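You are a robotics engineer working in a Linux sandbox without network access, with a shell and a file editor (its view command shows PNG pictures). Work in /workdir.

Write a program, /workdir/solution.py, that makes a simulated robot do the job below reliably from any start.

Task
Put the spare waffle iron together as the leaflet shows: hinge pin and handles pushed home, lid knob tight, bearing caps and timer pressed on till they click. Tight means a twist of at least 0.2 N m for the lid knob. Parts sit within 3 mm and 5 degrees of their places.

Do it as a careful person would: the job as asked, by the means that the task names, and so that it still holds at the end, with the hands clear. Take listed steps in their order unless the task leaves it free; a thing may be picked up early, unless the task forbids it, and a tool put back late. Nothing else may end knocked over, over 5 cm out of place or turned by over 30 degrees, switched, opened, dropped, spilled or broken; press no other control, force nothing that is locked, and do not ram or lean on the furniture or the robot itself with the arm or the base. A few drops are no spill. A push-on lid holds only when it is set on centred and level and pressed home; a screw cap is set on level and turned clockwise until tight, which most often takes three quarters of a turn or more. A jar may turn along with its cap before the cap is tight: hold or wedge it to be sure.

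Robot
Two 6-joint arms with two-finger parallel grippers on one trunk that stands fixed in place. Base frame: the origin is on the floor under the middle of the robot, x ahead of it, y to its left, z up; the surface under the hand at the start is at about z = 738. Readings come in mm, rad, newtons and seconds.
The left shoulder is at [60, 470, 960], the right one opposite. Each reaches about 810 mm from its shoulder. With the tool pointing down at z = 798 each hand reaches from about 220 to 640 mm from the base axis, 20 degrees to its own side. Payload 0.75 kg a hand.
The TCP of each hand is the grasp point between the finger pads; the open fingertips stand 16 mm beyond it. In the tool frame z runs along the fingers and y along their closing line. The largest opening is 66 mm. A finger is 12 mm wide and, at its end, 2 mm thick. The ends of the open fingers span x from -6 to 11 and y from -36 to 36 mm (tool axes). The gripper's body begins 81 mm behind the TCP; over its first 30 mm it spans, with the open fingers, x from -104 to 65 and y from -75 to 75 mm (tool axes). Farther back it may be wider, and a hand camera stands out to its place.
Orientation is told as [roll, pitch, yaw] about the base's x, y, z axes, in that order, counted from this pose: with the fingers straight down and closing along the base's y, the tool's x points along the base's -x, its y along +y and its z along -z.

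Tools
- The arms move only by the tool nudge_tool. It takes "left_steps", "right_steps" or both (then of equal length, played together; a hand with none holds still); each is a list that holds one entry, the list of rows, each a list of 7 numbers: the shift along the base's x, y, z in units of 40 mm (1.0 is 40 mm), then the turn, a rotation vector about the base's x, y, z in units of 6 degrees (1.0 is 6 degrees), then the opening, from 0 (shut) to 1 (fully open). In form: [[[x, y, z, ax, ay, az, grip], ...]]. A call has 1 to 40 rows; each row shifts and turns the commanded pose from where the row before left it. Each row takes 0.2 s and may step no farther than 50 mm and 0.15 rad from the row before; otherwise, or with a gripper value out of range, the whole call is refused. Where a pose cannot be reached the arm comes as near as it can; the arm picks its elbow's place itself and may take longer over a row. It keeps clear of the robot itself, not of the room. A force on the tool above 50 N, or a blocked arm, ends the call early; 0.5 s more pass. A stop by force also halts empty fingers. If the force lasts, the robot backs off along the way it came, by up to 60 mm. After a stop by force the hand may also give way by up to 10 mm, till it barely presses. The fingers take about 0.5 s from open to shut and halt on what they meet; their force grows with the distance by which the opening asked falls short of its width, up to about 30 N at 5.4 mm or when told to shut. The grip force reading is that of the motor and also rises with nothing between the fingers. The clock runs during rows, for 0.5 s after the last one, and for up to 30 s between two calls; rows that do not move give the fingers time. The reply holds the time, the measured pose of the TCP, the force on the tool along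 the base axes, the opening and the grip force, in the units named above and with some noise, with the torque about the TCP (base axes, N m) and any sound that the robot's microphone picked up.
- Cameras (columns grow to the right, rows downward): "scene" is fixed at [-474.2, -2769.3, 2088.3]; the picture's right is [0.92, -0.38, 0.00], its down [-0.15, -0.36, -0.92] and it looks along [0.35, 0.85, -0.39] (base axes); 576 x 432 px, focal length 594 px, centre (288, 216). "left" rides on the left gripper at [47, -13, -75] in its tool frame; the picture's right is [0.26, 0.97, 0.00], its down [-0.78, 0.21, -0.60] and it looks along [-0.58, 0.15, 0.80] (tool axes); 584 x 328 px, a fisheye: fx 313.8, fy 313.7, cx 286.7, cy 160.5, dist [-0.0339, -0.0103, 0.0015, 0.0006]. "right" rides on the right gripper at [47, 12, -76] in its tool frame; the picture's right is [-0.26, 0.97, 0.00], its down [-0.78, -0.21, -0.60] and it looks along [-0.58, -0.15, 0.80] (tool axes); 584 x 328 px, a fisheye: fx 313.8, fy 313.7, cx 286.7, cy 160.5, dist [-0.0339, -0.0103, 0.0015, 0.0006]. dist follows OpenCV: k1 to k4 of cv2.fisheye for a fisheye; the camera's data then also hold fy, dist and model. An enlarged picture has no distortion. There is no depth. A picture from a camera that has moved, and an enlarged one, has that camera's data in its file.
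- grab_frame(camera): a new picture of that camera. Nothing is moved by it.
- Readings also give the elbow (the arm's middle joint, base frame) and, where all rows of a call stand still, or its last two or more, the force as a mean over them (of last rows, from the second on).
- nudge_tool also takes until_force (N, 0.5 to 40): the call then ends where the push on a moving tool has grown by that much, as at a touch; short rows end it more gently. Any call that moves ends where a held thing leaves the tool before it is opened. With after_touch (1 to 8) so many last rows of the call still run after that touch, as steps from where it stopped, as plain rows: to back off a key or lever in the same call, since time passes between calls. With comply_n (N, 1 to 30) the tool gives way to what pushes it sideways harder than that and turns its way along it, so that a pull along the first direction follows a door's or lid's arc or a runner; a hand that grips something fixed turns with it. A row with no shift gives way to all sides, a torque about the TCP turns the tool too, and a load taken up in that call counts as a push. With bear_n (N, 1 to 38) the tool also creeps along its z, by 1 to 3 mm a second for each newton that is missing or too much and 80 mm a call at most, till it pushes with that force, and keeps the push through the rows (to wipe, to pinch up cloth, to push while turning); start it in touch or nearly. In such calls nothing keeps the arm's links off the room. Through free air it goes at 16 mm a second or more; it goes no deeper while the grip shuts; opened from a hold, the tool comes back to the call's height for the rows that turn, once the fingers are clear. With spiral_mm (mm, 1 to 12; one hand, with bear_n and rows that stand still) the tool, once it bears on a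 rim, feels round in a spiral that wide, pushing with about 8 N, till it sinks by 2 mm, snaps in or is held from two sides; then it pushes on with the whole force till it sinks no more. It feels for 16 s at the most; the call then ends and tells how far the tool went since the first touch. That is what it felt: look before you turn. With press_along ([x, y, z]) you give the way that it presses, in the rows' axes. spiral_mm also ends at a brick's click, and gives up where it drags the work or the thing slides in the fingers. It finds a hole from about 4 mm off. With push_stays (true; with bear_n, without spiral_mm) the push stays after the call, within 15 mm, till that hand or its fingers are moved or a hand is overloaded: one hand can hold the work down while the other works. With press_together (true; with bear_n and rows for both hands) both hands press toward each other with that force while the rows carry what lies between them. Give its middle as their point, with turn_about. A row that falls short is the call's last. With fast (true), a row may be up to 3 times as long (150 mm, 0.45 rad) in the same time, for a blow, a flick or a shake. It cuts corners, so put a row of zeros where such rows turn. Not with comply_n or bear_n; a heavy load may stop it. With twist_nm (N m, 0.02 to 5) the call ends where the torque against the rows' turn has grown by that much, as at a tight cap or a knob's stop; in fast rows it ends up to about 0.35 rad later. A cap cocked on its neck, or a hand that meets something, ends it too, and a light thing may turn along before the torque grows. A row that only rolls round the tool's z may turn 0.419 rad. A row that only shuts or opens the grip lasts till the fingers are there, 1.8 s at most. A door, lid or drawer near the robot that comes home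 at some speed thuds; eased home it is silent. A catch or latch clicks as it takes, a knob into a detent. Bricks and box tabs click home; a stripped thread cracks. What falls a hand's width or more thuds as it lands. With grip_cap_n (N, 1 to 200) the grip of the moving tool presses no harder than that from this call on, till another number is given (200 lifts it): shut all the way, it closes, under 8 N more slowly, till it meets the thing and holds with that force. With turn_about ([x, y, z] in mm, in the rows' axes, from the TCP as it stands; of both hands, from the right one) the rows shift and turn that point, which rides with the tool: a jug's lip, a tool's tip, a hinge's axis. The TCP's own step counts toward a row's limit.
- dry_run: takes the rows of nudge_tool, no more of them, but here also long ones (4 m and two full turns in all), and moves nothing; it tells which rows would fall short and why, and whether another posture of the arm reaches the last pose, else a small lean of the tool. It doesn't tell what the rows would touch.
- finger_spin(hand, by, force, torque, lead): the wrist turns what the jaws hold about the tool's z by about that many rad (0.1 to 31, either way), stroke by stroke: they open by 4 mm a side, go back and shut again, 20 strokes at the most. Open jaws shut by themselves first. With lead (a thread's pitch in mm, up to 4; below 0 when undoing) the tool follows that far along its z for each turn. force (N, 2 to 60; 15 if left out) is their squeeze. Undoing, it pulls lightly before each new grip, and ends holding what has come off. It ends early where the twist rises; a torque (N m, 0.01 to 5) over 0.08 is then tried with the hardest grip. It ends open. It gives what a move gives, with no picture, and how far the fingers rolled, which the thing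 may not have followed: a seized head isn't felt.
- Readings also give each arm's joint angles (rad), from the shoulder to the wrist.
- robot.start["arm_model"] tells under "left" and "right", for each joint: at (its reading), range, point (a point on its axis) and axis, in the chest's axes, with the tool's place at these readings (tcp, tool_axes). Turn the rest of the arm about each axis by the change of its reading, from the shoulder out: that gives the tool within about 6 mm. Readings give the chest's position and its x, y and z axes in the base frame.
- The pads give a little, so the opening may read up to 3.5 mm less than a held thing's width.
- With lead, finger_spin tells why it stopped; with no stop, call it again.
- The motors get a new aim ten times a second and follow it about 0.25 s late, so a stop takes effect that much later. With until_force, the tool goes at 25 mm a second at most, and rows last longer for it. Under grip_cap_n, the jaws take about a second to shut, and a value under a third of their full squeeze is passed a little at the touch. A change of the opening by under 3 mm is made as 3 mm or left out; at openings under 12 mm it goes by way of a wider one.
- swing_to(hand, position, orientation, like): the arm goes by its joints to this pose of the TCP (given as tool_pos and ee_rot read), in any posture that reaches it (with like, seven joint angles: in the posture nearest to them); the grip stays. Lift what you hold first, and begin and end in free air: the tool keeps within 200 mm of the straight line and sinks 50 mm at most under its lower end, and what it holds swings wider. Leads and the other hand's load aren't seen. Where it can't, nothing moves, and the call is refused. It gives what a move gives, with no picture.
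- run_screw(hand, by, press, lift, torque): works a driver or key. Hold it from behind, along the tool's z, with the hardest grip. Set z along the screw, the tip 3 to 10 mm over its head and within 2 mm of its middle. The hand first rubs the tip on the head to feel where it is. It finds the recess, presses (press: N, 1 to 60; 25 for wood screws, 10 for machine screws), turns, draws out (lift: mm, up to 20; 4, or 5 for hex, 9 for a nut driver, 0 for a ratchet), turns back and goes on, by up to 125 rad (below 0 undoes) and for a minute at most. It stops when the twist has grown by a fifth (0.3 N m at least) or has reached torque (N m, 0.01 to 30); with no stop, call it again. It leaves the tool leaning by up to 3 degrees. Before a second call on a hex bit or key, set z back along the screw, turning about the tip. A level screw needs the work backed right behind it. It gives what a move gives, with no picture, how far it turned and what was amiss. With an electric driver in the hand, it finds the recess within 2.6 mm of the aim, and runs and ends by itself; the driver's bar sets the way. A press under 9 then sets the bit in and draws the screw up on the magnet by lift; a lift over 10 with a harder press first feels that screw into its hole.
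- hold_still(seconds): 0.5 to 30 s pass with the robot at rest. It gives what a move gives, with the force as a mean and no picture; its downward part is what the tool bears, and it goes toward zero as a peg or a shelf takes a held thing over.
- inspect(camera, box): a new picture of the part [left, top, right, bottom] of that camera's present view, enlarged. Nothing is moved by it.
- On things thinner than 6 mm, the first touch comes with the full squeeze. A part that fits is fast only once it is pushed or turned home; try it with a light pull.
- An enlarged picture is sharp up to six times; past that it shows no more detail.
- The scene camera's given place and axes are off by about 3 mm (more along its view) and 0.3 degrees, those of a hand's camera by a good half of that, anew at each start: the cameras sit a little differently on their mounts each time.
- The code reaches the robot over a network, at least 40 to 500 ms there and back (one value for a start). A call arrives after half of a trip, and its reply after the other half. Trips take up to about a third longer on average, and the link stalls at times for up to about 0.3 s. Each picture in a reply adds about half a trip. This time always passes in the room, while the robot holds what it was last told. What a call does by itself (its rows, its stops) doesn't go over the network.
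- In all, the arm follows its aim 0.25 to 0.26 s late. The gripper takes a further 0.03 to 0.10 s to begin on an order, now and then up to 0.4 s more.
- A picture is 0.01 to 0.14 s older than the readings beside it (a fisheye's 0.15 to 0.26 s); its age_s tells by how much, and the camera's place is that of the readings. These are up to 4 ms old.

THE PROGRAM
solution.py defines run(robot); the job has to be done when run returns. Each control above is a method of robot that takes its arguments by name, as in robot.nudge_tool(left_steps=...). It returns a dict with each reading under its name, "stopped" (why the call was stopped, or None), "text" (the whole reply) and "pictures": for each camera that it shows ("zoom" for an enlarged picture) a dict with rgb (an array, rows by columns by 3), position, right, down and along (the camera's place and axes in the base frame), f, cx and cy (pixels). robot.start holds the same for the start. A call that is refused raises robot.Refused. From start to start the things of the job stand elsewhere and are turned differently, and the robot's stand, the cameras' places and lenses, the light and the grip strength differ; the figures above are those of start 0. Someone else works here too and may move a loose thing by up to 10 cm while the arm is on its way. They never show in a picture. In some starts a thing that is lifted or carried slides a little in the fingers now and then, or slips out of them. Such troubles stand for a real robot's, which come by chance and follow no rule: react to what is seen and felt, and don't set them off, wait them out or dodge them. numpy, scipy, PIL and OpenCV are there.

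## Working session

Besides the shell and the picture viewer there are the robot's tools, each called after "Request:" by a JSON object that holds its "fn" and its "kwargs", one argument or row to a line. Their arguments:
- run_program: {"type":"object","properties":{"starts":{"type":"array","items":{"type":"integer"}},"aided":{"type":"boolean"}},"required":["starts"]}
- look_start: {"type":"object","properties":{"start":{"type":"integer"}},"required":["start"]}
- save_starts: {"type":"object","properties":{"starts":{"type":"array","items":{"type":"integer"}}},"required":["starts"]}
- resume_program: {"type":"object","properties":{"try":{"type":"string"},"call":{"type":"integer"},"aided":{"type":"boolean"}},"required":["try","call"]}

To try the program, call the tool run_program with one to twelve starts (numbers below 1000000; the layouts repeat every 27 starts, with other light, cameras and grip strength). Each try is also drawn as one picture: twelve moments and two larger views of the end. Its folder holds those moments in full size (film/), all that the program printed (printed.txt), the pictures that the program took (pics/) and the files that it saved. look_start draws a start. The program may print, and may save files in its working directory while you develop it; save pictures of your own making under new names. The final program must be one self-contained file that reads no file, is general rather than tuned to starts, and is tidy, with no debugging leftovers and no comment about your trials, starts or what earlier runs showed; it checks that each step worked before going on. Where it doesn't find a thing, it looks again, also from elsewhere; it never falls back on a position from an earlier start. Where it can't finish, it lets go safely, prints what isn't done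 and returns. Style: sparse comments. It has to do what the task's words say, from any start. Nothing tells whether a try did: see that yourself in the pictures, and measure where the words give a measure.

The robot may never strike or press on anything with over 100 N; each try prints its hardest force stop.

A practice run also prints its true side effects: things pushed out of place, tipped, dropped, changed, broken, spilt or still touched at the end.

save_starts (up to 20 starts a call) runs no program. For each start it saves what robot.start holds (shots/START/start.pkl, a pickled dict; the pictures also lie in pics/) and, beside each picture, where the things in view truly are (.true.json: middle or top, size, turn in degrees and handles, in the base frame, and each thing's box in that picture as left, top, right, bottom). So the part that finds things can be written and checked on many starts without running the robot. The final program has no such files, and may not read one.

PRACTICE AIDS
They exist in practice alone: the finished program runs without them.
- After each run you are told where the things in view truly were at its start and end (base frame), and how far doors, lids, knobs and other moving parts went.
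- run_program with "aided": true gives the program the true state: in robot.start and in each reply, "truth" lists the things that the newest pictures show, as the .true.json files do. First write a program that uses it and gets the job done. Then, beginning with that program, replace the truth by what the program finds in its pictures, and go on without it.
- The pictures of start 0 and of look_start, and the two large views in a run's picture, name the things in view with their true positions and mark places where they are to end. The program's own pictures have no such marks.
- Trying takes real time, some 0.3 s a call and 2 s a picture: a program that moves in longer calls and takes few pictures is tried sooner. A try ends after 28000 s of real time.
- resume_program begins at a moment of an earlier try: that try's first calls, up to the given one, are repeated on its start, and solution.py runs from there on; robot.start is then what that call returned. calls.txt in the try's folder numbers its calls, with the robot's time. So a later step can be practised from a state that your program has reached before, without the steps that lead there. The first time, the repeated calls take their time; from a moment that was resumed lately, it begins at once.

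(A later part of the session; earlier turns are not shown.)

```bash
cd /workdir && cat src/k_table.py src/l_fit.py
```

```text
# ---------------------------------------------------------------- making room, and drawing the frame within reach

WORK_X, WORK_Y = 345, -130
CELL = 5.0


class Workplace(Hands):
    def plan_table(self):
        """The table reaches at least as far as the parts on it; the frame is to come to its near edge."""
        self.frame, self.housing, self.lid = (self.of_kind(kind)[0] for kind in (FRAME, HOUSING, LID))
        self.axes = flat(*self.frame.local[:2, 3], 0, yaw_of(self.frame.local))
        P = apply(inv(self.axes), np.vstack([apply(p.local, p.kind.coarse) for p in self.parts]))[:, :2]
        self.low, self.high = P.min(0), P.max(0)
        y = min(0, max(self.low[1] + 106, apply(inv(self.axes), (WORK_X, WORK_Y, 0))[1]))
        for work_y in WORK_Y - np.arange(0, 81, 20):
            x = (work_y - apply(self.axes, (0, y, 0))[1]) / self.axes[1, 0]
            self.stops = [vec(0, y), vec(x, y)]
            self.lanes = [(vec(-170, y - 105), vec(170, 105)),
                          (vec(min(x, 0) - 170, y - 105), vec(max(x, 0) + 170, y + 105))]
            if self.housing_places():
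                break
        self.under_handles = apply(self.axes @ flat(x, y, 0), crust(corners((170, 262), pm(38), (0, 10)), 8.0))

    def footprint(self, kind, local):
        return thinned(apply(inv(self.axes) @ local, kind.coarse)[:, :2], 8.0)

    def from_lanes(self, P):
        return np.min([np.linalg.norm(P - np.clip(P, low, high), axis=-1) for low, high in self.lanes]
                      + [np.full(P.shape[:-1], 999.0)], axis=0)

    def covers(self, part, points):
        P = apply(part.pose(), part.kind.coarse)
        return cKDTree(points[:, :2]).query(P[:, :2])[0].min() < 20

    def in_lane(self, part):
        return (self.from_lanes(self.footprint(part.kind, part.local)).min() < 14
                or part.kind in SMALL and part.kind is not BLOCK and self.covers(part, self.under_handles))

    def spots(self, part, rests, apart, ignore=(), also=()):
        """Free poses on the table for a part, each with the room that it has to spare."""
        origin = self.low - 320
        grid = np.moveaxis(np.indices(((self.high + 320 - origin) / CELL).astype(int)), 0, -1) * CELL + origin
        cells = lambda P: tuple(np.clip(np.round((P - origin) / CELL).astype(int), 0, np.array(grid.shape[:2]) - 1).T)
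        empty = np.ones(grid.shape[:2], np.uint8)
        taken = [apply(p.pose(), p.kind.skin) for p in self.parts if p is not part and p not in ignore]
        if part.kind in SMALL and part.kind is not BLOCK:
            taken.append(self.under_handles)
        for P in taken + [self.leaflet, *also]:
            empty[cells(apply(inv(self.axes), P)[:, :2])] = 0
        room = np.minimum(cv2.distanceTransform(empty, cv2.DIST_L2, 5) * CELL - apart, self.from_lanes(grid) - 22)
        on_table = np.minimum(grid - self.low, self.high - grid).min(-1) - 12
        middles = grid[::2, ::2][on_table[::2, ::2] > 0]
        found = []
        for rest in rests:
            P = apply(rest, part.kind.coarse)
            spare = np.full(len(middles), 99.0)
            for field, points in ((room, P), (on_table, P[P[:, 2] < 12])):
                for p in thinned(points[:, :2], 8.0 if part.kind in SMALL else 16.0):
                    spare = np.minimum(spare, field[cells(middles + p)])
            found += [(s, self.axes @ shifted(rest, (*m, 0))) for s, m in zip(spare, middles) if s > 0]
        return found

    def shift_to(self, part, arms, places, grips=None):
        """Brings a part to the best of some (cost, pose on the table)."""
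        places = sorted(places, key=lambda p: p[0])
        sides = [[p for p in places if k * (p[1][1, 3] - WORK_Y) > 0] for k in BOTH]
        places = [p for side in sides for p in side[:12] + side[12:400:12]]
        plan = self.choose(arms, part, grips or every_grip(part.kind), [(c, self.table.pose() @ T) for c, T in places])
        if plan is None:
            raise Trouble(f"no way to move the {part.kind.name}")
        _, arm, grip, place = plan
        self.take(arm, part, grip)
        self.set_down(arm, inv(self.table.pose()) @ place)

    def parking_places(self, part, also=()):
        """Upright poses for a small part where the hand that is to fit it reaches it well."""
        rests = [flat(0, 0, 0, a * DEG) for a in (range(0, 360, 30) if part.kind.turns else (0,))]
        at_left = lambda T: apply(inv(self.axes), T[:3, 3])[0] < self.stops[1][0] - 170
        either = part.kind in (BLOCK, CAP) and not any(
            p.fitted or at_left(p.pose()) for p in self.of_kind(part.kind) if p is not part)
        places = []
        for spare, T in self.spots(part, rests, 24, also=also):
            out = (T[:3, 3] - shoulder("left" if either and at_left(T) else "right"))[:2]
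            far = np.linalg.norm(out)
            across = abs(unit(out) @ T[:2, 0 if part.kind is PIN else 1]) if part.kind.turns else 0
            cost = max(0, far - 490) / 100 * (1 + across) + max(0, 290 - far) / 40 + max(spare / 40, (8 - spare) / 8)
            places += [(cost, B) for B in ([T] if part.kind.turns else alike(part.kind, T)[::4])]
        return places

    def park(self, part, also=()):
        self.shift_to(part, self.arms, self.parking_places(part, also), every_grip(part.kind) + askew_grips(part.kind))

    def loose_small(self):
        return [p for p in self.parts if p.kind in SMALL and p.parent is self.table]

    def clear_spot(self, part, local):
        wanted = apply(local, part.kind.skin)
        for p in self.loose_small():
            if self.covers(p, wanted):
                self.park(p, [wanted])

    def housing_places(self):
        """Both hands reach the housing if its long stem lies at the frame's front left corner."""
        corner = self.axes @ flat(*self.stops[-1] + (-190, -105), 0)
        rests = [flat(0, 0, 0, -a * DEG) for a in (10, 17, 24, 31, 38)]
        return [(np.linalg.norm(apply(T, (250, 0, 0)) - corner[:3, 3]) / 25 + abs(yaw_of(inv(corner) @ T) + 0.42) * 2, T)
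                for _, T in self.spots(self.housing, rests, 16, self.loose_small())]

    def stage_housing(self):
        places = self.housing_places()
        if not places:
            raise Trouble("no room for the housing")
        best = min(places, key=lambda p: p[0])
        self.clear_spot(self.housing, best[1])
        self.shift_to(self.housing, [self.left], [best])

    def move_lid_aside(self):
        rest = flat(0, 0, 0, yaw_of(inv(self.axes) @ self.lid.local))
        places = [(np.linalg.norm(T[:3, 3] - self.lid.local[:3, 3]) / 100, T)
                  for _, T in self.spots(self.lid, [rest], 14, self.loose_small())]
        if not places:
            raise Trouble("no room for the lid")
        best = min(places, key=lambda p: p[0])
        self.clear_spot(self.lid, best[1])
        self.shift_to(self.lid, [self.right], [best])

    def make_room(self):
        if self.in_lane(self.lid):
            self.move_lid_aside()
        self.stage_housing()
        while True:
            waiting = [p for p in self.loose_small() if self.in_lane(p)]
            if not waiting:
                break
            self.park(min(waiting, key=lambda p: p.local[1, 3]))

    def frame_offset(self, stop):
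        return apply(self.axes, (*stop, 0)) - self.frame.local[:3, 3]

    def drag_frame(self, arm, stop, press):
        frame, kept, start = self.frame, arm.bias.copy(), arm.pose()
        way = unit(self.frame_offset(stop))
        for _ in range(12):
            left = self.frame_offset(stop)
            if left @ way < 6:
                break
            was = arm.pose()[:3, 3]
            goal = pose((*(was + unit(left) * min(35, np.linalg.norm(left)))[:2], start[2, 3]), start[:3, :3])
            path = self.line(arm, arm.pose(), goal, 4.0)
            if path is None:
                break
            push = (3 + 0.25 * press) * way - press * EZ
            free = self.send({arm: arm.rows(path, np.linspace(arm.pushing, push, len(path))) + arm.still(2)})
            arm.pushing = push
            self.advanced(arm, lambda: goal, way, 8)
            if free:
                off = arm.q - path[-1]
                arm.bias += 0.5 * off
            frame.local = shifted(frame.local, (arm.pose()[:3, 3] - was) * (1, 1, 0))
            frame.loosen(lying(frame.local, 5, 2.5))
            if not free or not self.measure(self.picture(arm), frame):
                frame.loosen(lying(frame.local, 12, 4))
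                break
        arm.bias = kept
        self.relax(arm)

    def pull_frame(self):
        """Hooks the fingertips behind the fence, and draws the frame to the table's near edge."""
        arm, frame, stop = self.right, self.frame, self.stops[0]
        grips = [Grip(vec(0, -84 - 7 * np.sin(a), 18 + 7 * np.cos(a) + 5.5 * np.sin(a)), k * EX, rx(a) @ -EZ, 34, 0)
                 for a in np.arange(0, 41, 5) * DEG for k in BOTH]
        grips = [g for g in grips if g.T[1, 0] < 0]
        _, grip = self.handiest([arm], frame, grips, [shifted(frame.pose(), self.frame_offset(stop))])
        self.reach_for(arm, frame, grip)
        self.advance(arm, lambda: frame.pose() @ grip.T, -EZ, 10.0, 6.0)
        self.drag_frame(arm, stop, 12)
        self.glide(arm, shifted(arm.pose(), 15 * EZ), 5)
        self.draw_back(arm, grip.opening)
        self.sight(arm, frame)

    def slide_frame(self):
        """Draws the frame sideways by one of its posts."""
        offset = self.frame_offset(self.stops[1])
        arm = self.left if offset[1] > 0 else self.right
        x = -150 * SIDE[arm.hand]
        grips = grips_at((x, 0, 72), EY, 56, lean=70, play=5) + grips_at((x, 0, 80), EX, 30, 0.3, 70)
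        _, grip = self.handiest([arm], self.frame, grips, [shifted(self.frame.pose(), offset)])
        self.reach_for(arm, self.frame, grip)
        self.set_grip(arm, 0)
        self.drag_frame(arm, self.stops[1], 0)
        self.draw_back(arm, grip.opening)
        self.sight(arm, self.frame)

    def bring_frame(self):
        for _ in range(3):
            if self.frame_offset(self.stops[0]) @ self.axes[:3, 1] < -15:
                self.pull_frame()
        for _ in range(3):
            if abs(self.frame_offset(self.stops[1]) @ self.axes[:3, 0]) > 15:
                self.slide_frame()
        self.lanes = []


# ---------------------------------------------------------------- bringing a part to its seat

class Seat:
    """Where a part belongs on its base; it goes in along way for depth mm, of which the hand leaves short."""

    def __init__(self, kind, base, local, depth, way=-EZ, mouth=(0, 0, 0), short=0.0):
        self.kind, self.base, self.local, self.depth, self.short = kind, base, local, depth, short
        self.local_way, self.mouth, self.part = way, vec(*mouth), None

    def way(self):
        return self.base.pose()[:3, :3] @ self.local_way

    def across(self, angle):
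        return rot(angle * self.way()) @ self.base.pose()[:3, :3] @ np.roll(self.local_way, 1)

    def pose(self, out=0.0):
        return shifted(self.base.pose() @ self.local, -out * self.way())

    def spot(self):
        return apply(self.pose(self.depth), self.mouth)

    def tool(self, out=0.0):
        """The pose of the tool that holds the part so far out."""
        return self.pose(out) @ inv(self.part.local)

    def out(self):
        return (self.pose() - self.part.pose())[:3, 3] @ self.way()

    def aside(self, point=(0, 0, 0)):
        off = apply(self.part.pose(), point) - apply(self.pose(), point)
        return off - (off @ self.way()) * self.way()

    def turned(self):
        D = inv(self.pose()) @ self.part.pose()
        yaw = wrap(yaw_of(D), 2 * np.pi / self.kind.turns) if self.kind.turns else 0
        return np.hypot(np.arccos(min(1.0, D[2, 2])), yaw) / DEG

    def holds(self, out, aside=4.0, turned=9.0):
        return self.out() < out and np.linalg.norm(self.aside()) < aside and self.turned() < turned


class Fitter(Workplace):
    def plan(self, seat, arms, grips):
        places = [(0, T) for T in alike(seat.kind, seat.pose(seat.short))]
        return self.choose(arms, seat.part, grips, places, -(seat.depth - seat.short + 30) * seat.way())

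    def relay(self, seat, arms, grips):
        """Lays a part down where a hand can take it straight to its seat."""
        part = seat.part
        yaw, was = yaw_of(inv(self.axes) @ seat.pose()), (part.parent, part.local)
        rests = [flat(0, 0, 0, yaw + a * DEG) for a in ((0, -25, 25, -50, 50) if part.kind.turns else (0,))]
        giver = min(SIDE, key=lambda hand: outreach(hand, part.pose()))
        rate = lambda T: (abs(outreach(arms[0].hand, T) - 450) / 100 + max(0, outreach(giver, T) - 640) / 20
                          + np.linalg.norm((T - part.pose())[:2, 3]) / 400)
        places = sorted(((rate(T) - min(spare, 20) / 40, T) for spare, T in self.spots(part, rests, 25)),
                        key=lambda p: p[0])
        good = []
        for cost, T in places[:600:15]:
            part.parent, part.local = self.table, T
            plan = self.plan(seat, arms, grips)
            part.parent, part.local = was
            if plan is not None:
                good += [(cost + plan[0], B) for B in alike(part.kind, T)[::1 if part.kind.turns else 4]]
        self.shift_to(part, self.arms, good, every_grip(part.kind) + askew_grips(part.kind))

    def fetch(self, seat, arms, grips=None):
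        grips = grips or every_grip(seat.kind)
        plan = self.plan(seat, arms, grips)
        if plan is None or plan[0] > 2.5:
            self.relay(seat, arms, grips)
            plan = self.plan(seat, arms, grips)
        if plan is None:
            raise Trouble(f"no way to bring the {seat.kind.name} to its seat")
        _, arm, grip, place = plan
        seat.local = inv(seat.base.pose()) @ shifted(place, seat.short * seat.way())
        self.take(arm, seat.part, grip)
        return arm

    def watch(self, eye, spot):
        """Brings a free hand to where its camera shows a spot."""
        arm = self.other(eye)
        if eye.watched is not None and np.linalg.norm(eye.watched - spot) < 30:
            return True
        around_spot = spot + 14 * np.vstack([np.eye(3), -np.eye(3)])
        screens = [(hand_shape(arm.width), inv(arm.pose()))] + [
            (p.shape, inv(p.pose())) for p in self.parts if p is not arm.held]
        for distances in ((230, 290), (360, 440), (540,)):
            rated = []
            for far in distances:
                for k, T in enumerate(self.viewpoints(eye, spot, far, (32, 22, 45))[:40:2]):
                    at = (T @ eye.eye.local)[:3, 3]
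                    hidden = np.any([s.hides(apply(B, around_spot + 12 * unit(at - spot)), apply(B, at))
                                     for s, B in screens], axis=0)
                    rated.append((hidden.mean() + 0.02 * k + far / 600, T))
            if self.go_to_any(eye, [T for _, T in sorted(rated, key=lambda r: r[0])]):
                eye.watched = spot
                return True
        return False

    def study(self, arm, seat, sway=0.5):
        """Measures the held part against the work, with both cameras."""
        part = arm.held
        self.doubt_hold(arm, sway * arm.hold.sway)
        seen = False
        for view in self.pictures((arm, self.other(arm)), (seat.spot() + part.centre()) / 2, part.kind.field):
            seen |= bool(self.measure(view, part) if seen else self.measure_held(view, arm))
            self.measure_work(view)
        if not seen:
            raise Trouble(f"the {part.kind.name} is not seen in the hand")

    def review(self, seat):
        """Measures a part that has been let go against the rest of the work."""
        part, seen = seat.part, False
        self.unsettle()
        for view in self.pictures(sorted(self.arms, key=lambda a: gap(a.pose(), part.pose())[0]), part.centre(),
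                                  part.kind.field):
            self.measure_work(view, part)
            seen |= bool(self.measure(view, part) if seen else self.search(view, [part], lambda k: part.loosen(
                spread(1, 1, 1, 0.8, 0.8, 0.8) * k * k)))
        self.report(seat)
        if not seen:
            self.lose(part)

    def line_up(self, arm, seat):
        at = lambda out: seat.tool(seat.depth + out)
        self.make_way(arm, at(28))
        self.watch(self.other(arm), seat.spot())
        self.study(arm, seat, 1.0)
        self.glide(arm, at(9), 5)
        self.settle(arm, lambda: at(7), 1.0, 3)
        self.study(arm, seat)
        self.glide(arm, at(4), 3)
        arm.touching = seat.base

    def enter(self, arm, seat):
        """Finds the mouth of the seat, if need be in hops around where it is seen."""
        for k in range(14):
            at = lambda out: shifted(seat.tool(seat.depth + out), 0.75 * np.sqrt(k) * seat.across(2.4 * k))
            if k:
                self.relax(arm)
                self.glide(arm, at(4), 2)
                if k % 4 == 1:
                    self.unsettle()
                    self.study(arm, seat, 1.5)
                self.settle(arm, lambda: at(3), 0.6, 2)
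            if self.advance(arm, lambda: at(-6), seat.way(), 2.0, near=1.5, step=3.0) < 2.5:
                return True
        return False

    def wiggle(self, arm, seat):
        """Frees a part that has jammed on its way in."""
        T, pivot = seat.tool(seat.out() - 2), seat.spot() + seat.way() * (seat.depth - seat.out()) / 2
        sides = [seat.across(a) * min(1, a / 2, 2 * np.pi - a / 2) for a in np.arange(1, 25) * np.pi / 6]
        self.play(arm, [pose(pivot, rot(2 * DEG * d)) @ shifted(T, 1.5 * d - pivot) for d in sides], 2 * seat.way())

    def slide_in(self, arm, seat, most_jams=3):
        """Pushes on gently, in stages, as the frame slides on the table under a few newtons."""
        jams, push = 0, 5.0 if seat.local_way[2] else 2.8
        while True:
            aim = seat.short if seat.out() < seat.short + 28 else seat.out() - 20
            self.advance(arm, lambda: seat.tool(aim), seat.way(), push, 0 if aim else 2.0, step=3.5)
            self.unsettle()
            self.study(arm, seat, 1.5)
            self.report(seat)
            if seat.out() < seat.short + (2.0 if seat.local_way[2] else 1.0):
                return True
            if seat.out() > aim + 3 * (aim > seat.short):
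                jams += 1
                if jams > most_jams:
                    return False
                self.wiggle(arm, seat)

    def true_up(self, arm, seat, within, point=(0, 0, 0)):
        """Shifts a part that rests loosely on its seat to the middle of it."""
        arm.borne /= 3
        for _ in range(3):
            self.relax(arm)
            self.study(arm, seat, 1.0)
            self.report(seat)
            off = seat.aside(point)
            if np.linalg.norm(off) < within:
                break
            goal = shifted(arm.pose(), -off)
            self.advance(arm, lambda: goal, -unit(off), 3.0, near=0.4, step=1.5)
            self.unsettle(0.5)

    def back_out(self, arm, seat):
        self.relax(arm)
        arm.borne = seat.kind.weight
        self.glide(arm, shifted(arm.pose(), (seat.out() - seat.depth - 15) * seat.way()), 3)
        arm.touching = None
        self.unsettle(3)

    def release(self, arm, seat):
        out = 0 if seat.local_way[2] else seat.out()
        local = shifted(seat.local, -out * seat.local_way)
        self.let_go(arm, seat.base, local, spread(*1.5 + 2 * np.abs(seat.local_way), 2, 2, 2))
        seat.part.fitted = True
        self.review(seat)

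    def install(self, seat, arms, go_in, grips=None):
        """Fetches the part, brings it in by go_in(arm) and lets go of it."""
        arm = self.fetch(seat, arms, grips)
        try:
            for _ in range(3):
                self.line_up(arm, seat)
                if go_in(arm):
                    return self.release(arm, seat)
                self.back_out(arm, seat)
            raise Trouble(f"the {seat.kind.name} does not go in")
        except Trouble:
            if arm.held and arm.touching:
                self.back_out(arm, seat)
            raise

    def report(self, seat):
        pass

    def press(self, seat, presses, force):
        """Presses a part down with the fingertips; True if it clicked."""
        arm, grip = self.handiest(self.arms, seat.part, presses)
        clicks = self.clicks
        self.reach_for(arm, seat.part, grip)
        if self.clicks == clicks:
            self.advance(arm, lambda: seat.pose() @ grip.T, -EZ, force, force)
        self.relax(arm)
        self.draw_back(arm, grip.opening)
        seat.part.put(seat.base, seat.local, spread(0.6, 0.6, 1.0, 2, 2, 1))
        return self.clicks > clicks

    def poke(self, arm, seat, face):
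        """Pushes a part to its stop with the tips of the shut fingers."""
        _, grip = self.handiest([arm], seat.part, pokes_at(face - 5 * seat.local_way, seat.local_way))
        self.reach_for(arm, seat.part, grip)
        self.advance(arm, lambda: seat.pose(-7) @ grip.T, seat.way(), 2.8, step=3.0)
        self.relax(arm)
        self.glide(arm, shifted(arm.pose(), -8 * seat.way()), 4)
        self.draw_back(arm, 0)
        seat.part.put(seat.base, seat.local, spread(*0.8 + 3 * np.abs(seat.local_way), 2, 2, 2))
        self.review(seat)
```

```bash
cd /workdir && cat src/m_job.py src/dev_log.py exp12.py; cat rep.py res.py; ps aux | grep python | head
```

```text
# ---------------------------------------------------------------- the leaflet's steps

ROLL, TIGHT, TIGHT_AT_LEAST = 2.6, 0.5, 0.36
CAP_PRESSES = presses_on((0, 0, 36.2), EY, 26) + presses_on((0, 0, 36.2), EX, 16)
TIMER_PRESSES = presses_on((0, 0, 19.5), EX, 30)
PIN_PRESSES = presses_on((0, -28, 20), EX, 14)


class Job(Fitter):
    def steps(self):
        frame, housing, lid = self.frame, self.housing, self.lid
        handle = lambda base, z: Seat(HANDLE, base, flat(221, 0, z), 66, -EX, (-37, 0, 10))
        return [(self.fit_pan, Seat(PAN, frame, flat(0, 0, 18), 5)),
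                *[(self.fit_block, Seat(BLOCK, frame, flat(x, 0, 92), 12)) for x in (-150, 150)],
                (self.fit_housing, Seat(HOUSING, frame, flat(0, 0, 106), 12)),
                *[(self.fit_clip, Seat(CAP, frame, flat(x, 0, 104), 28, short=4)) for x in (-150, 150)],
                (self.fit_handle, handle(housing, 10)),
                (self.fit_eared, Seat(EARED, housing, flat(0, 0, 4), 22, short=5)),
                (self.fit_bossed, Seat(BOSSED, housing, flat(0, 0, 23), 6)),
                (self.fit_lid, Seat(LID, housing, flat(0, 0, 30), 15, mouth=(-116, 0, -8))),
                (self.fit_pin, Seat(PIN, housing, flat(-116, -13, 30), 60, EY, (0, 45, 10))),
                (self.fit_knob, Seat(KNOB, lid, flat(0, 0, 35), 15.6, short=5)),
                (self.fit_clip, Seat(TIMER, lid, flat(57.75, 0, 36), 10, short=3.5)),
                (self.fit_handle, handle(lid, 12))]

    def plug_in(self, seat, arms, grips=None):
        self.install(seat, arms, lambda arm: self.enter(arm, seat) and self.slide_in(arm, seat), grips)

    def lay_on(self, seat, arms, within):
        def go_in(arm):
            self.advance(arm, lambda: seat.tool(), -EZ, 5.0, 2.0, step=3.0)
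            self.true_up(arm, seat, within)
            return seat.out() < 4
        self.install(seat, arms, go_in)

    def insist(self, seat, *limits):
        if not seat.holds(*limits):
            seat.part.fitted = False
            raise Trouble(f"the {seat.kind.name} does not sit in its place")

    def fit_pan(self, seat):
        self.lay_on(seat, [self.right], 1.2)
        self.insist(seat, 1.5, 2.4, 3)

    def fit_block(self, seat):
        self.plug_in(seat, self.arms[::-1])
        self.insist(seat, 2.5)

    def carry_together(self, goals, step):
        """Moves the housing, which both hands hold, through some poses."""
        part, now, poses = self.housing, self.housing.pose(), []
        for A, B in zip([now] + goals, goals):
            far, turned = gap(A, B)
            n = int(max(far, 300 * turned) / step) + 1
            poses += [blend(A, B, (k + 1) / n) for k in range(n)]
        paths = {arm: [arm.joints(T @ inv(now) @ arm.pose(), 0.0) for T in poses] for arm in self.arms}
        if any(q is None for path in paths.values() for q in path):
            raise Trouble("the hands do not reach with the housing")
        pivot, tang = (apply(inv(now) @ arm.pose(), PAD) for arm in self.arms)
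        free = self.send({arm: arm.rows(path) + arm.still(2) for arm, path in paths.items()})
        for arm in self.arms:
            if free and arm.touching is None:
                arm.learn()
        turn = np.cross(unit(tang - pivot), unit(apply(inv(part.pose()) @ self.right.pose(), PAD) - pivot))
        part.local = part.local @ pose(pivot) @ pose(R=rot(turn)) @ pose(-pivot)

    def study_housing(self, much=1.0):
        part = self.housing
        if not all(arm.has_hold() for arm in self.arms):
            raise Trouble("the housing slipped out")
        part.loosen(seen_from(pose((-116, 0, 40)), spread(0.8, 0.5, 0.8, 1.0, 0.3, 0.3) * much ** 2))
        for arm in self.arms:
            view = self.picture(arm)
            self.search(view, [part], lambda k: part.loosen(spread(1, 0.5, 1, 1, 0.3, 0.3) * k * k))
            self.measure_work(view)

    def lower_housing(self, seat):
        for k in range(4):
            for out in (24, 17, 15):
                self.study_housing()
                self.carry_together([seat.pose(out)], 4)
            for arm in self.arms:
                arm.touching = self.frame
            for out in (12, 9, 6, 3, 0, -2):
                sway = [shifted(seat.pose(out + 2), 0.8 * k * seat.across(a)) for a in range(7) if k and out > 3]
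                self.carry_together(sway + [seat.pose(out)], 2)
            self.unsettle()
            self.study_housing()
            self.report(seat)
            if seat.out() < 2.5:
                return
            self.carry_together([seat.pose(24)], 4)
            for arm in self.arms:
                arm.touching = None
        raise Trouble("the housing does not go in")

    def release_housing(self, base, local):
        for arm in self.arms:
            arm.borne, arm.held = 0.0, None
        self.relax(*self.arms)
        for arm in self.arms:
            arm.grip = arm.hold.opening / 66
        self.send({arm: arm.still(4) for arm in self.arms})
        self.housing.put(base, local, spread(2, 2, 2, 2, 1, 1))
        for arm in self.arms:
            self.draw_back(arm, arm.hold.opening)

    def fit_housing(self, seat):
        part, was = self.housing, self.housing.pose()
        base, local = part.parent, part.local
        poses = [shifted(was, (seat.pose(50) - was)[2, 3] * EZ), seat.pose(52)]
        passed = [blend(*poses, t) for t in np.linspace(0, 1, 6)] + [seat.pose()]
        for arm, grips in ((self.left, grips_at((-116, 0, 40), EY, 55, play=5.5)),
                           (self.right, grips_at((232, 0, 22), EY, 14.6, play=10))):
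            arm.hold = self.handiest([arm], part, grips, passed)[1]
            self.reach_for(arm, part, arm.hold)
        for arm in self.arms:
            arm.grip = 0.0
        self.send({arm: arm.still(5) for arm in self.arms})
        part.put(self.left, inv(self.left.pose()) @ part.pose(), spread(1, 1, 0.5, 1, 0.3, 0.5))
        for arm, share in zip(self.arms, (0.65, 0.35)):
            arm.held, arm.borne, arm.borne_at, arm.touching = part, share * HOUSING.weight, PAD, None
        way_back = [was]
        try:
            self.carry_together([shifted(part.pose(), 25 * EZ)], 5)
            self.study_housing(2)
            self.carry_together(poses, 11)
            way_back = [poses[1], poses[0], shifted(was, 10 * EZ), was]
            self.lower_housing(seat)
        except Trouble:
            self.carry_together(way_back, 8)
            self.release_housing(base, local)
            raise
        self.release_housing(self.frame, seat.local)
        part.fitted = True
        self.review(seat)
        self.insist(seat, 2.5)

    def fit_clip(self, seat):
        if not seat.part.fitted:
            self.plug_in(seat, self.arms[::-1])
            self.insist(seat, 6.5)
        if not self.press(seat, CAP_PRESSES if seat.kind is CAP else TIMER_PRESSES, 38.0):
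            self.review(seat)
            self.insist(seat, 4, 2.5, 5)
            raise Trouble(f"the {seat.kind.name} has not clicked")

    def push_home(self, seat, face):
        for _ in range(2):
            if seat.out() > 1.0:
                self.poke(self.right, seat, face)
        if not seat.holds(1.8, 4, 45):
            raise Trouble(f"the {seat.kind.name} is not home")

    def fit_handle(self, seat):
        if not seat.part.fitted:
            go_in = lambda arm: self.enter(arm, seat) and (self.slide_in(arm, seat, 2) or seat.out() < 25)
            self.install(seat, [self.right], go_in, [g for g in every_grip(HANDLE) if g.T[0, 0] > 0])
        self.push_home(seat, vec(37, 0, 12))

    def fit_eared(self, seat):
        def go_in(arm):
            self.advance(arm, lambda: seat.tool(seat.short), -EZ, 4.0, step=3.5)
            self.study(arm, seat, 2.0)
            self.report(seat)
            return seat.holds(seat.short + 3, 4, 6)
        self.install(seat, self.arms, go_in)
        self.insist(seat, 2.0, 2.8, 3.5)

    def fit_bossed(self, seat):
        self.lay_on(seat, self.arms, 1.0)
        self.insist(seat, 1.8, 2.5, 2.5)

    def fit_lid(self, seat):
        """The lid goes over the grid's stud first, then its knuckle is swayed in between the lugs."""
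        x, y = apply(inv(self.housing.pose()), self.of_kind(BOSSED)[0].pose()[:3, 3])[:2]
        stud = Seat(LID, self.housing, flat(x, y, 30, y / 116), 25, mouth=seat.mouth, short=19)
        stud.part = self.lid

        def go_in(arm):
            if not self.enter(arm, stud):
                return False
            self.play(arm, [stud.pose(19 - k / 4) @ flat(0, 0, 0, 2.5 * DEG * np.sin(k * np.pi / 4))
                            @ inv(self.lid.local) for k in range(1, 37)])
            self.study(arm, seat, 2.0)
            self.report(seat)
            if apply(inv(seat.pose()) @ self.lid.pose(), (-116, 0, 0))[2] > 15:
                return False
            self.advance(arm, lambda: seat.tool(), -EZ, 6.0, 2.0, step=3.0)
            self.true_up(arm, seat, 0.9, (48, 0, 0))
            return seat.out() < 3
        self.install(stud, [self.right], go_in, [g for g in every_grip(LID) if g.T[0, 0] > 0])
        self.report(seat)
        self.insist(seat, 2.0, 4.0, 3)

    def fit_pin(self, seat):
        if not seat.part.fitted:
            self.plug_in(seat, [self.right], [g for g in every_grip(PIN) if g.T[1, 0] < 0])
        self.push_home(seat, vec(0, -45, 10))
        for _ in range(2):
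            if abs(seat.part.pose()[2, 0]) > 2.5 * DEG:
                self.press(seat, PIN_PRESSES, 2.0)
                self.review(seat)

    def roll(self, arm, q, start, end, step=0.14, **how):
        """Turns the wrist alone; the other joints stay at q."""
        self.get_in_step(arm)
        angles = np.linspace(start, end, int(abs(end - start) / step) + 2)[1:]
        return self.send({arm: arm.rows([np.r_[q[:5], a] for a in angles]) + arm.still(2)}, **how)

    def stroke(self, arm, seat, sense):
        """Grips the knob and turns it once as far as the wrist goes; True if it has become tight."""
        self.set_grip(arm, 44)
        self.roll(arm, arm.q, arm.q[5], -sense * ROLL)
        axis = lambda: apply(seat.pose(), (0, 0, 14)) + seat.aside()
        self.settle(arm, lambda: pose(axis() + PAD[2] * EZ, rz(yaw_of(arm.pose() @ pose(R=DOWN))) @ DOWN), 0.7, 3)
        q = arm.q
        self.set_grip(arm, 0)
        if arm.width < 22:
            raise Trouble("the fingers missed the lid knob")
        if self.roll(arm, q, q[5], sense * ROLL, **({"twist_nm": 0.25} if sense > 0 else {})):
            return False
        twists = [0.0]
        for aim in np.arange(arm.q[5], min(arm.q[5] + 0.8, ROLL + 0.35), 3 * DEG):
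            self.roll(arm, q, aim, aim + 3 * DEG, 0.03)
            twists.append(abs(self.reply[arm.hand + "_moment"][2]))
            if min(twists[-2:]) > TIGHT:
                break
        self.roll(arm, q, arm.q[5], arm.q[5])
        return np.mean(twists[-3:]) > TIGHT_AT_LEAST

    def turn_knob(self, seat, senses):
        """Makes strokes till the knob is tight; False if they run out first."""
        arm, knob, tight = self.right, seat.part, False
        _, grip = self.handiest([arm], knob, spin_grips())
        self.reach_for(arm, knob, grip)
        self.watch(self.left, knob.centre())
        for sense in senses:
            tight = self.stroke(arm, seat, sense)
            self.unsettle(0.5)
            knob.loosen(spread(0.5, 0.5, 1.5, 1, 1, 0.1))
            for view in self.pictures([self.left], knob.centre(), 200):
                self.measure_work(view)
            self.report(seat)
            if tight:
                break
        self.draw_back(arm, 46)
        self.review(seat)
        return tight

    def fit_knob(self, seat):
        if not seat.part.fitted:
            stud = apply(inv(self.lid.pose()), self.of_kind(BOSSED)[0].pose()[:3, 3])
            seat.local = flat(*np.clip(stud[:2], -0.8, 0.8), 35)
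            self.plug_in(seat, [self.right], spin_grips())
            self.insist(seat, 9)
        if not self.turn_knob(seat, [1] * 9):
            raise Trouble("the lid knob does not get tight")
        if not seat.holds(2.0):
            self.turn_knob(seat, [-1] * 3)
            raise Trouble("the lid knob binds before it is down")

    def centre_lid(self, seat):
        """The lid can swing a little on its pin, and the knob's twist takes it along."""
        arm, stem = self.right, vec(165, 0, 22)
        for _ in range(4):
            _, grip = self.handiest([arm], self.lid, grips_at(stem, EY, 14.2, play=9))
            self.make_way(arm, self.lid.pose() @ grip.T @ pose(-55 * EZ))
            self.unsettle()
            for view in self.pictures(self.arms[::-1], apply(self.lid.pose(), stem), 300):
                self.measure_work(view)
            self.report(seat)
            if abs(seat.aside(stem) @ seat.pose()[:3, 1]) < 1.5:
                return
            self.reach_for(arm, self.lid, grip)
            self.set_grip(arm, 0)
            aside = lambda: apply(inv(seat.pose() @ grip.T) @ arm.pose(), PAD)[1] * arm.pose()[:3, 1]
            goal = shifted(arm.pose(), -aside())
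            self.advance(arm, lambda: goal, -unit(aside()), 3.0, near=0.2, step=1.5)
            self.relax(arm)
            self.lid.put(self.housing, seat.local, spread(0.7, 1.0, 0.3, 0.2, 0.2, 0.5))
            self.draw_back(arm, grip.opening)
        if not seat.holds(2.0, 2.0, 1.0):
            raise Trouble("the lid does not lie square on the housing")

    def do_step(self, step, seat):
        if seat.part is None:
            loose = [p for p in self.of_kind(seat.kind) if not p.fitted]
            seat.part = max(loose, key=lambda p: p.centre()[1])
        step(seat)

    def assemble(self):
        self.frame.fitted = True
        for step, seat in self.steps():
            self.do_step(step, seat)


import pickle, time, copy
np.set_printoptions(suppress=True, precision=2, linewidth=200)
OUT = open("out.txt", "w")
def say(*a):
    print(*a, file=OUT, flush=True)
NAMES = {'waffle iron frame': (FRAME, 0), 'drip pan': (PAN, 0), 'bearing block': (BLOCK, 0), 'iron housing': (HOUSING, -41), 'eared waffle grid': (EARED, 0),
         'bossed waffle grid': (BOSSED, 0), 'iron lid': (LID, -62.5), 'hinge pin': (PIN, 0), 'iron handle': (HANDLE, 0), 'bearing cap': (CAP, 0), 'lid knob': (KNOB, 0), 'clip-on timer': (TIMER, 0)}
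def true_parts(reply):
    return [(NAMES[t['name']][0], flat(*t['centre'][:2], t['foot_top_z'][0], t['yaw'] * DEG) @ flat(NAMES[t['name']][1], 0, 0), t) for t in reply.get('truth', []) if t['name'] in NAMES]
def show(T):
    return '(%.1f %.1f %.1f | %.1f %.1f %.1f)' % (*T[:3, 3], *Rotation.from_matrix(T[:3, :3]).as_euler('xyz', degrees=True))
class Spy:
    def __init__(self, robot):
        self.robot, self.start, self.Refused, self.n, self.truth, self.pic = robot, robot.start, robot.Refused, 0, true_parts(robot.start), None
    def __getattr__(self, name):
        def call(**kw):
            r = getattr(self.robot, name)(**kw); self.n += 1
            if r.get('truth'): self.truth = true_parts(r)
            if r.get('pictures'): self.pic = list(r['pictures'].values())[0]
            extra = {k: v for k, v in r.items() if not k.startswith(("left_", "right_", "chest", "stopped in")) and k not in ("text", "pictures", "truth", "time", "head pan, tilt") and v is not None and 'times;' not in k and 'joints allow' not in k and k not in ('taken', 'stops so far')}
            if extra: say('   !! call', self.n, name, str(extra)[:420])
            return r
        return call
class Logged:
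    views = None
    def picture(self, arm, *a, **k):
        view = super().picture(arm, *a, **k)
        self.flush(); self.cur = (self.robot.n, view, [])
        if self.views is not None:
            self.views.append(dict(n=self.robot.n, hand=arm.hand, pic=self.robot.pic, reply={k: v for k, v in self.reply.items() if k not in ('pictures', 'truth')}, eye=arm.eye.pose(), truth=[(k.name, T) for k, T, t in self.robot.truth]))
        return view
    def flush(self):
        if getattr(self, 'cur', None):
            n, view, marks = self.cur
            im = (255 * (view.rgb / 255.) ** 0.75).astype(np.uint8); im[~view.free] = im[~view.free] // 2 + np.uint8([0, 0, 60])
            for uv, good in marks:
                for u in uv: cv2.circle(im, tuple(np.round(u * 8).astype(int)), 4, (0, 255, 0) if good else (255, 0, 255), -1, cv2.LINE_AA, 3)
            cv2.putText(im, '%d %s' % (n, view.arm.hand), (3, 14), 0, 0.5, (255, 255, 0))
            cv2.imwrite('v%04d.jpg' % n, im[..., ::-1], [cv2.IMWRITE_JPEG_QUALITY, 90]); self.cur = None
    def record(self, view, part, fit, good):
        if getattr(self, 'cur', None) and self.cur[1] is view: self.cur[2].append((fit.trace().uv, good))
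        name = part.kind.name if hasattr(part, 'kind') else 'fingers'
        err = ''
        ts = [T for k, T, t in self.robot.truth if hasattr(part, 'kind') and k is part.kind]
        if ts:
            P = part.pose(); T = min(ts, key=lambda T: np.linalg.norm(T[:3, 3] - P[:3, 3]))
            err = 'err %s %.1f' % (P[:3, 3] - T[:3, 3], wrap(yaw_of(P) - yaw_of(T), 2 * np.pi / part.kind.turns if part.kind.turns else 1e-9) / DEG)
        say('    v%d %s %-13s %s m%.2f n%3d s%4.1f d%s %s' % (self.robot.n, view.arm.hand[0], name, 'ok ' if good else 'BAD', fit.match, fit.shown, fit.strain, show(inv(fit.C0) @ fit.C), err))
    def noted(self, view, trials):
        for worth, fit, kind, T in sorted(trials, key=lambda t: -t[0])[:4]:
            if worth > 0.2:
                P = view.arm.eye.pose() @ fit.C
                k, B, _ = min(self.robot.truth, key=lambda t: np.linalg.norm(t[1][:2, 3] - P[:2, 3]), default=(kind, P, 0))
                say('      try v%d %-13s w%.2f m%.2f n%3d s%4.1f tint %s at %s  true %s %.0f mm %.0f deg' % (self.robot.n, kind.name, worth, fit.match, fit.shown, fit.strain, fit.tint and round(float(fit.tint), 2), P[:2, 3].round(), k.name, np.linalg.norm(B[:2, 3] - P[:2, 3]), wrap(yaw_of(P) - yaw_of(B), 2 * np.pi / (kind.turns or 99)) / DEG))
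    def noted_end(self, view, part, k, pixels, shown):
        say('      end v%d k%d px %.0f shown %.2f sense %.2f' % (self.robot.n, k, pixels, shown, part.sense))
    def advanced(self, arm, goal, way, force):
        say('      adv c%d %s F%.1f left %.1f off %s w%.1f f%s dq%s' % (self.robot.n, arm.hand[0], force, (goal()[:3, 3] - arm.pose()[:3, 3]) @ way, show(pose(arm.pose()[:3, 3] - goal()[:3, 3], arm.pose()[:3, :3] @ goal()[:3, :3].T)), arm.width, arm.force.round(), ((arm.aim + arm.sag(arm.q) - arm.q) / DEG).round(1)))
    def take(self, arm, part, grip):
        T = part.pose() @ grip.T
        say('== take', part.kind.name, arm.hand, 'c%d r %.0f tilt %.0f slant %.0f' % (self.robot.n, np.linalg.norm((T[:3, 3] - shoulder(arm.hand))[:2]), np.arccos(-T[2, 2] * .99999) / DEG, grip.slant / DEG))
        super().take(arm, part, grip)
        say('   held w%.1f' % arm.width, show(inv(pose(PAD)) @ part.local @ grip.shut @ pose(PAD)))
    moves = None
    def send(self, plans, **how):
        r = super().send(plans, **how)
        if self.moves is not None:
            for arm in plans:
                self.moves.append(dict(n=self.robot.n, hand=arm.hand, q=arm.q.copy(), aim=arm.aim.copy(), side=arm.side.copy(), load=arm.load(arm.q), free=arm.touching is None and r, bias=arm.bias.copy(), force=arm.force, moment=np.array(self.reply[arm.hand + '_moment']), sag=arm.sag(arm.q), pushing=arm.pushing))
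        return r

def save_state(w, name):
    robot, w.robot, cur, w.cur, views, w.views = w.robot, None, getattr(w, 'cur', None), None, w.views, None
    kinds = {id(k): n for n, k in globals().items() if isinstance(k, Kind)}; shapes = {id(k.shape): n for n, k in globals().items() if isinstance(k, Kind)}
    class P(pickle.Pickler):
        def persistent_id(self, o):
            if id(o) in kinds: return ('k', kinds[id(o)])
            if id(o) in shapes: return ('s', shapes[id(o)])
            if isinstance(o, type) and globals().get(o.__name__) is o: return ('c', o.__name__)
    with open('state_%s_%d.pkl' % (name, robot.n), 'wb') as f: P(f).dump({k: v for k, v in w.__dict__.items() if k not in ('moves', 'reply')})
    say('## saved', name, robot.n)
    w.robot, w.cur, w.views = robot, cur, views
def load_state(cls, robot, blob, n):
    import io, base64, zlib
    class U(pickle.Unpickler):
        def persistent_load(self, p):
            return globals()[p[1]].shape if p[0] == 's' else globals()[p[1]]
    w = cls.__new__(cls); w.__dict__.update(U(io.BytesIO(zlib.decompress(base64.b64decode(blob)))).load()); w.robot = Spy(robot); w.robot.n = n
    return w
def truth_init(w):
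    zt = w.robot.truth[0][1][2, 3]
    for k, T, t in w.robot.truth:
        w.parts.append(Part(w.belief, k, w.table, shifted(T, (0, 0, -zt)), spread(3, 3, 0.15, 0.05, 0.05, 1)))
    w.leaflet = apply(w.of_kind(FRAME)[0].pose(), crust(corners(pm(260), (135, 345), (0, 275)), 12.0))
    for arm in w.arms: w.rest(arm)
    for arm in w.arms: w.calibrate_mount(arm)
    for arm, spots in ((w.right, ((600, -170), (380, -150), (690, -640), (390, -560))), (w.left, ((600, -100), (380, -80), (400, 230), (680, 380)))):
        for spot in spots:
            w.go_to_any(arm, w.viewpoints(arm, vec(*spot, 740), 450, (70, 60, 50), (290, 150)))
            w.measure_all(w.picture(arm), within=620)
        w.rest(arm)
def finish(w):
    w.flush(); pickle.dump(w.moves, open('moves.pkl', 'wb'))
    if w.views is not None: pickle.dump(w.views, open('views.pkl', 'wb'))
def _report(self, seat):
    tr = ''; part = seat.part
    ts = [t for k, T, t in self.robot.truth if k is part.kind]
    if ts:
        t = min(ts, key=lambda t: np.linalg.norm(np.array(t['centre']) - part.centre()))
        tr = 'truth %s z%s yaw %s' % (t['centre'], t['foot_top_z'], t['yaw'])
    say('   REPORT c%d' % self.robot.n, part.kind.name, 'vs seat', show(inv(seat.pose()) @ part.pose()), tr)
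Logged.report = _report
def run_steps(w, first, last):
    w.frame.fitted = True
    if not hasattr(w, 'seats'): w.seats = [s for _, s in w.steps()]
    for k, (step, _) in enumerate(w.steps()):
        if first <= k <= last:
            say('#### step', k, step.__name__, 'c%d t%.0f cpu%.0f' % (w.robot.n, w.reply['time'], time.process_time()))
            w.do_step(step, w.seats[k]); save_state(w, 's%d' % (k + 1))
def patch(w):
    for k, v in dict(clicks=0, pops=0, lost=[]).items(): w.__dict__.setdefault(k, v)
    for arm in w.arms:
        arm.eased = arm.watched = None
        if not hasattr(arm, 'borne'): arm.borne, arm.borne_at = 0.0, np.zeros(3)

class Dev(Logged, Workplace): pass
def run(robot):
    import traceback
    w = Dev(Spy(robot)); w.views = []; w.moves = []
    try:
        truth_init(w)
        w.plan_table(); w.make_room(); save_state(w, 'room'); w.bring_frame(); save_state(w, 'frame')
    except Exception:
        traceback.print_exc(file=OUT)
    finish(w)
"""rep.py RUN : replays recorded survey views through the finder"""
import pickle,os,sys,glob
src=''.join(open(f).read() for f in sorted(glob.glob('/workdir/src/[a-z]_*.py'))+['/workdir/src/dev_log.py'])
os.makedirs('/workdir/runs/tmp/r',exist_ok=True); os.chdir('/workdir/runs/tmp/r'); open('all.py','w').write(src)
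for f in glob.glob('v*.jpg'): os.remove(f)
exec(compile(src,'all.py','exec'))
run=sys.argv[1]; s=int(run.split('start')[1]); V=pickle.load(open(f'/workdir/runs/{run}/views.pkl','rb'))[:int(sys.argv[2])]
class Fake:
    n=0
f=Fake(); f.start=pickle.load(open(f'/workdir/shots/{s}/start.pkl','rb')); f.truth=[]
K={k.name:k for k in LARGE+SMALL}; allt={}
for v in V:
    for n,T in v.get('truth',[]): allt[n,tuple((T[:2,3]/10).round())]=(K[n],T,0)
f.truth=list(allt.values())
class Dev(Logged,Finder):
    def picture(self,arm,*a):
        view=View(self.v['pic']); view.arm=arm; arm.mask(view); 
        if getattr(self,'last',None) is self.v: return self.cur[1]
        self.last=self.v; self.flush(); self.cur=(f.n,view,[]); return view
    def set_grip(self,arm,w): self.next()
    def next(self):
        self.v=V.pop(0); f.n=self.v['n']; self.note(self.v['reply'])
    def candidates(self,view,kind,free):
        t=time.process_time(); r=super().candidates(view,kind,free)
        say('   cand',kind.name,'%.2fs'%(time.process_time()-t),[(round(float(s),2),round(min(np.linalg.norm(B[:2,3]-P[0][:2,3]) for k,B,_ in f.truth if k is kind))) for s,P in r]); return r
w=Dev(f)
for arm in w.arms: w.calibrate_mount(arm)
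while V:
    w.next(); say('=== view',f.n,w.v['hand'],'cpu %.0f'%time.process_time()); w.scan(w.left if w.v['hand']=='left' else w.right)
w.flush(); print('missing',[k.name for k in w.missing()],'cpu',time.process_time())
"""res.py RUN STATE 'code' -> builds solution.py that resumes there"""
import sys,glob,base64,zlib,subprocess,re
f=glob.glob(f'runs/{sys.argv[1]}/state_{sys.argv[2]}_*.pkl')[0]; n=int(f[:-4].split('_')[-1])
code=sys.argv[3]
if code.endswith('.py'): code=open(code).read()
blob=base64.b64encode(zlib.compress(open(f,'rb').read())).decode()
body='\n'.join('        '+l for l in code.split('\n'))
open('tmp/exp.py','w').write(f'''
class Dev(Logged, Job): pass
BLOB = "{blob}"
def run(robot):
    import traceback
    w = load_state(Dev, robot, BLOB, {n}); w.views = []; w.moves = []; w.reply = robot.start
    patch(w)
    try:
{body}
    except Exception:
        traceback.print_exc(file=OUT)
    finish(w)
''')
subprocess.run('./mk.sh src/dev_log.py tmp/exp.py',shell=True); print('resume',sys.argv[1],'call',n)
agent     3836  0.0  0.0   4320  2612 ?        S    10:53   0:00 grep python
```

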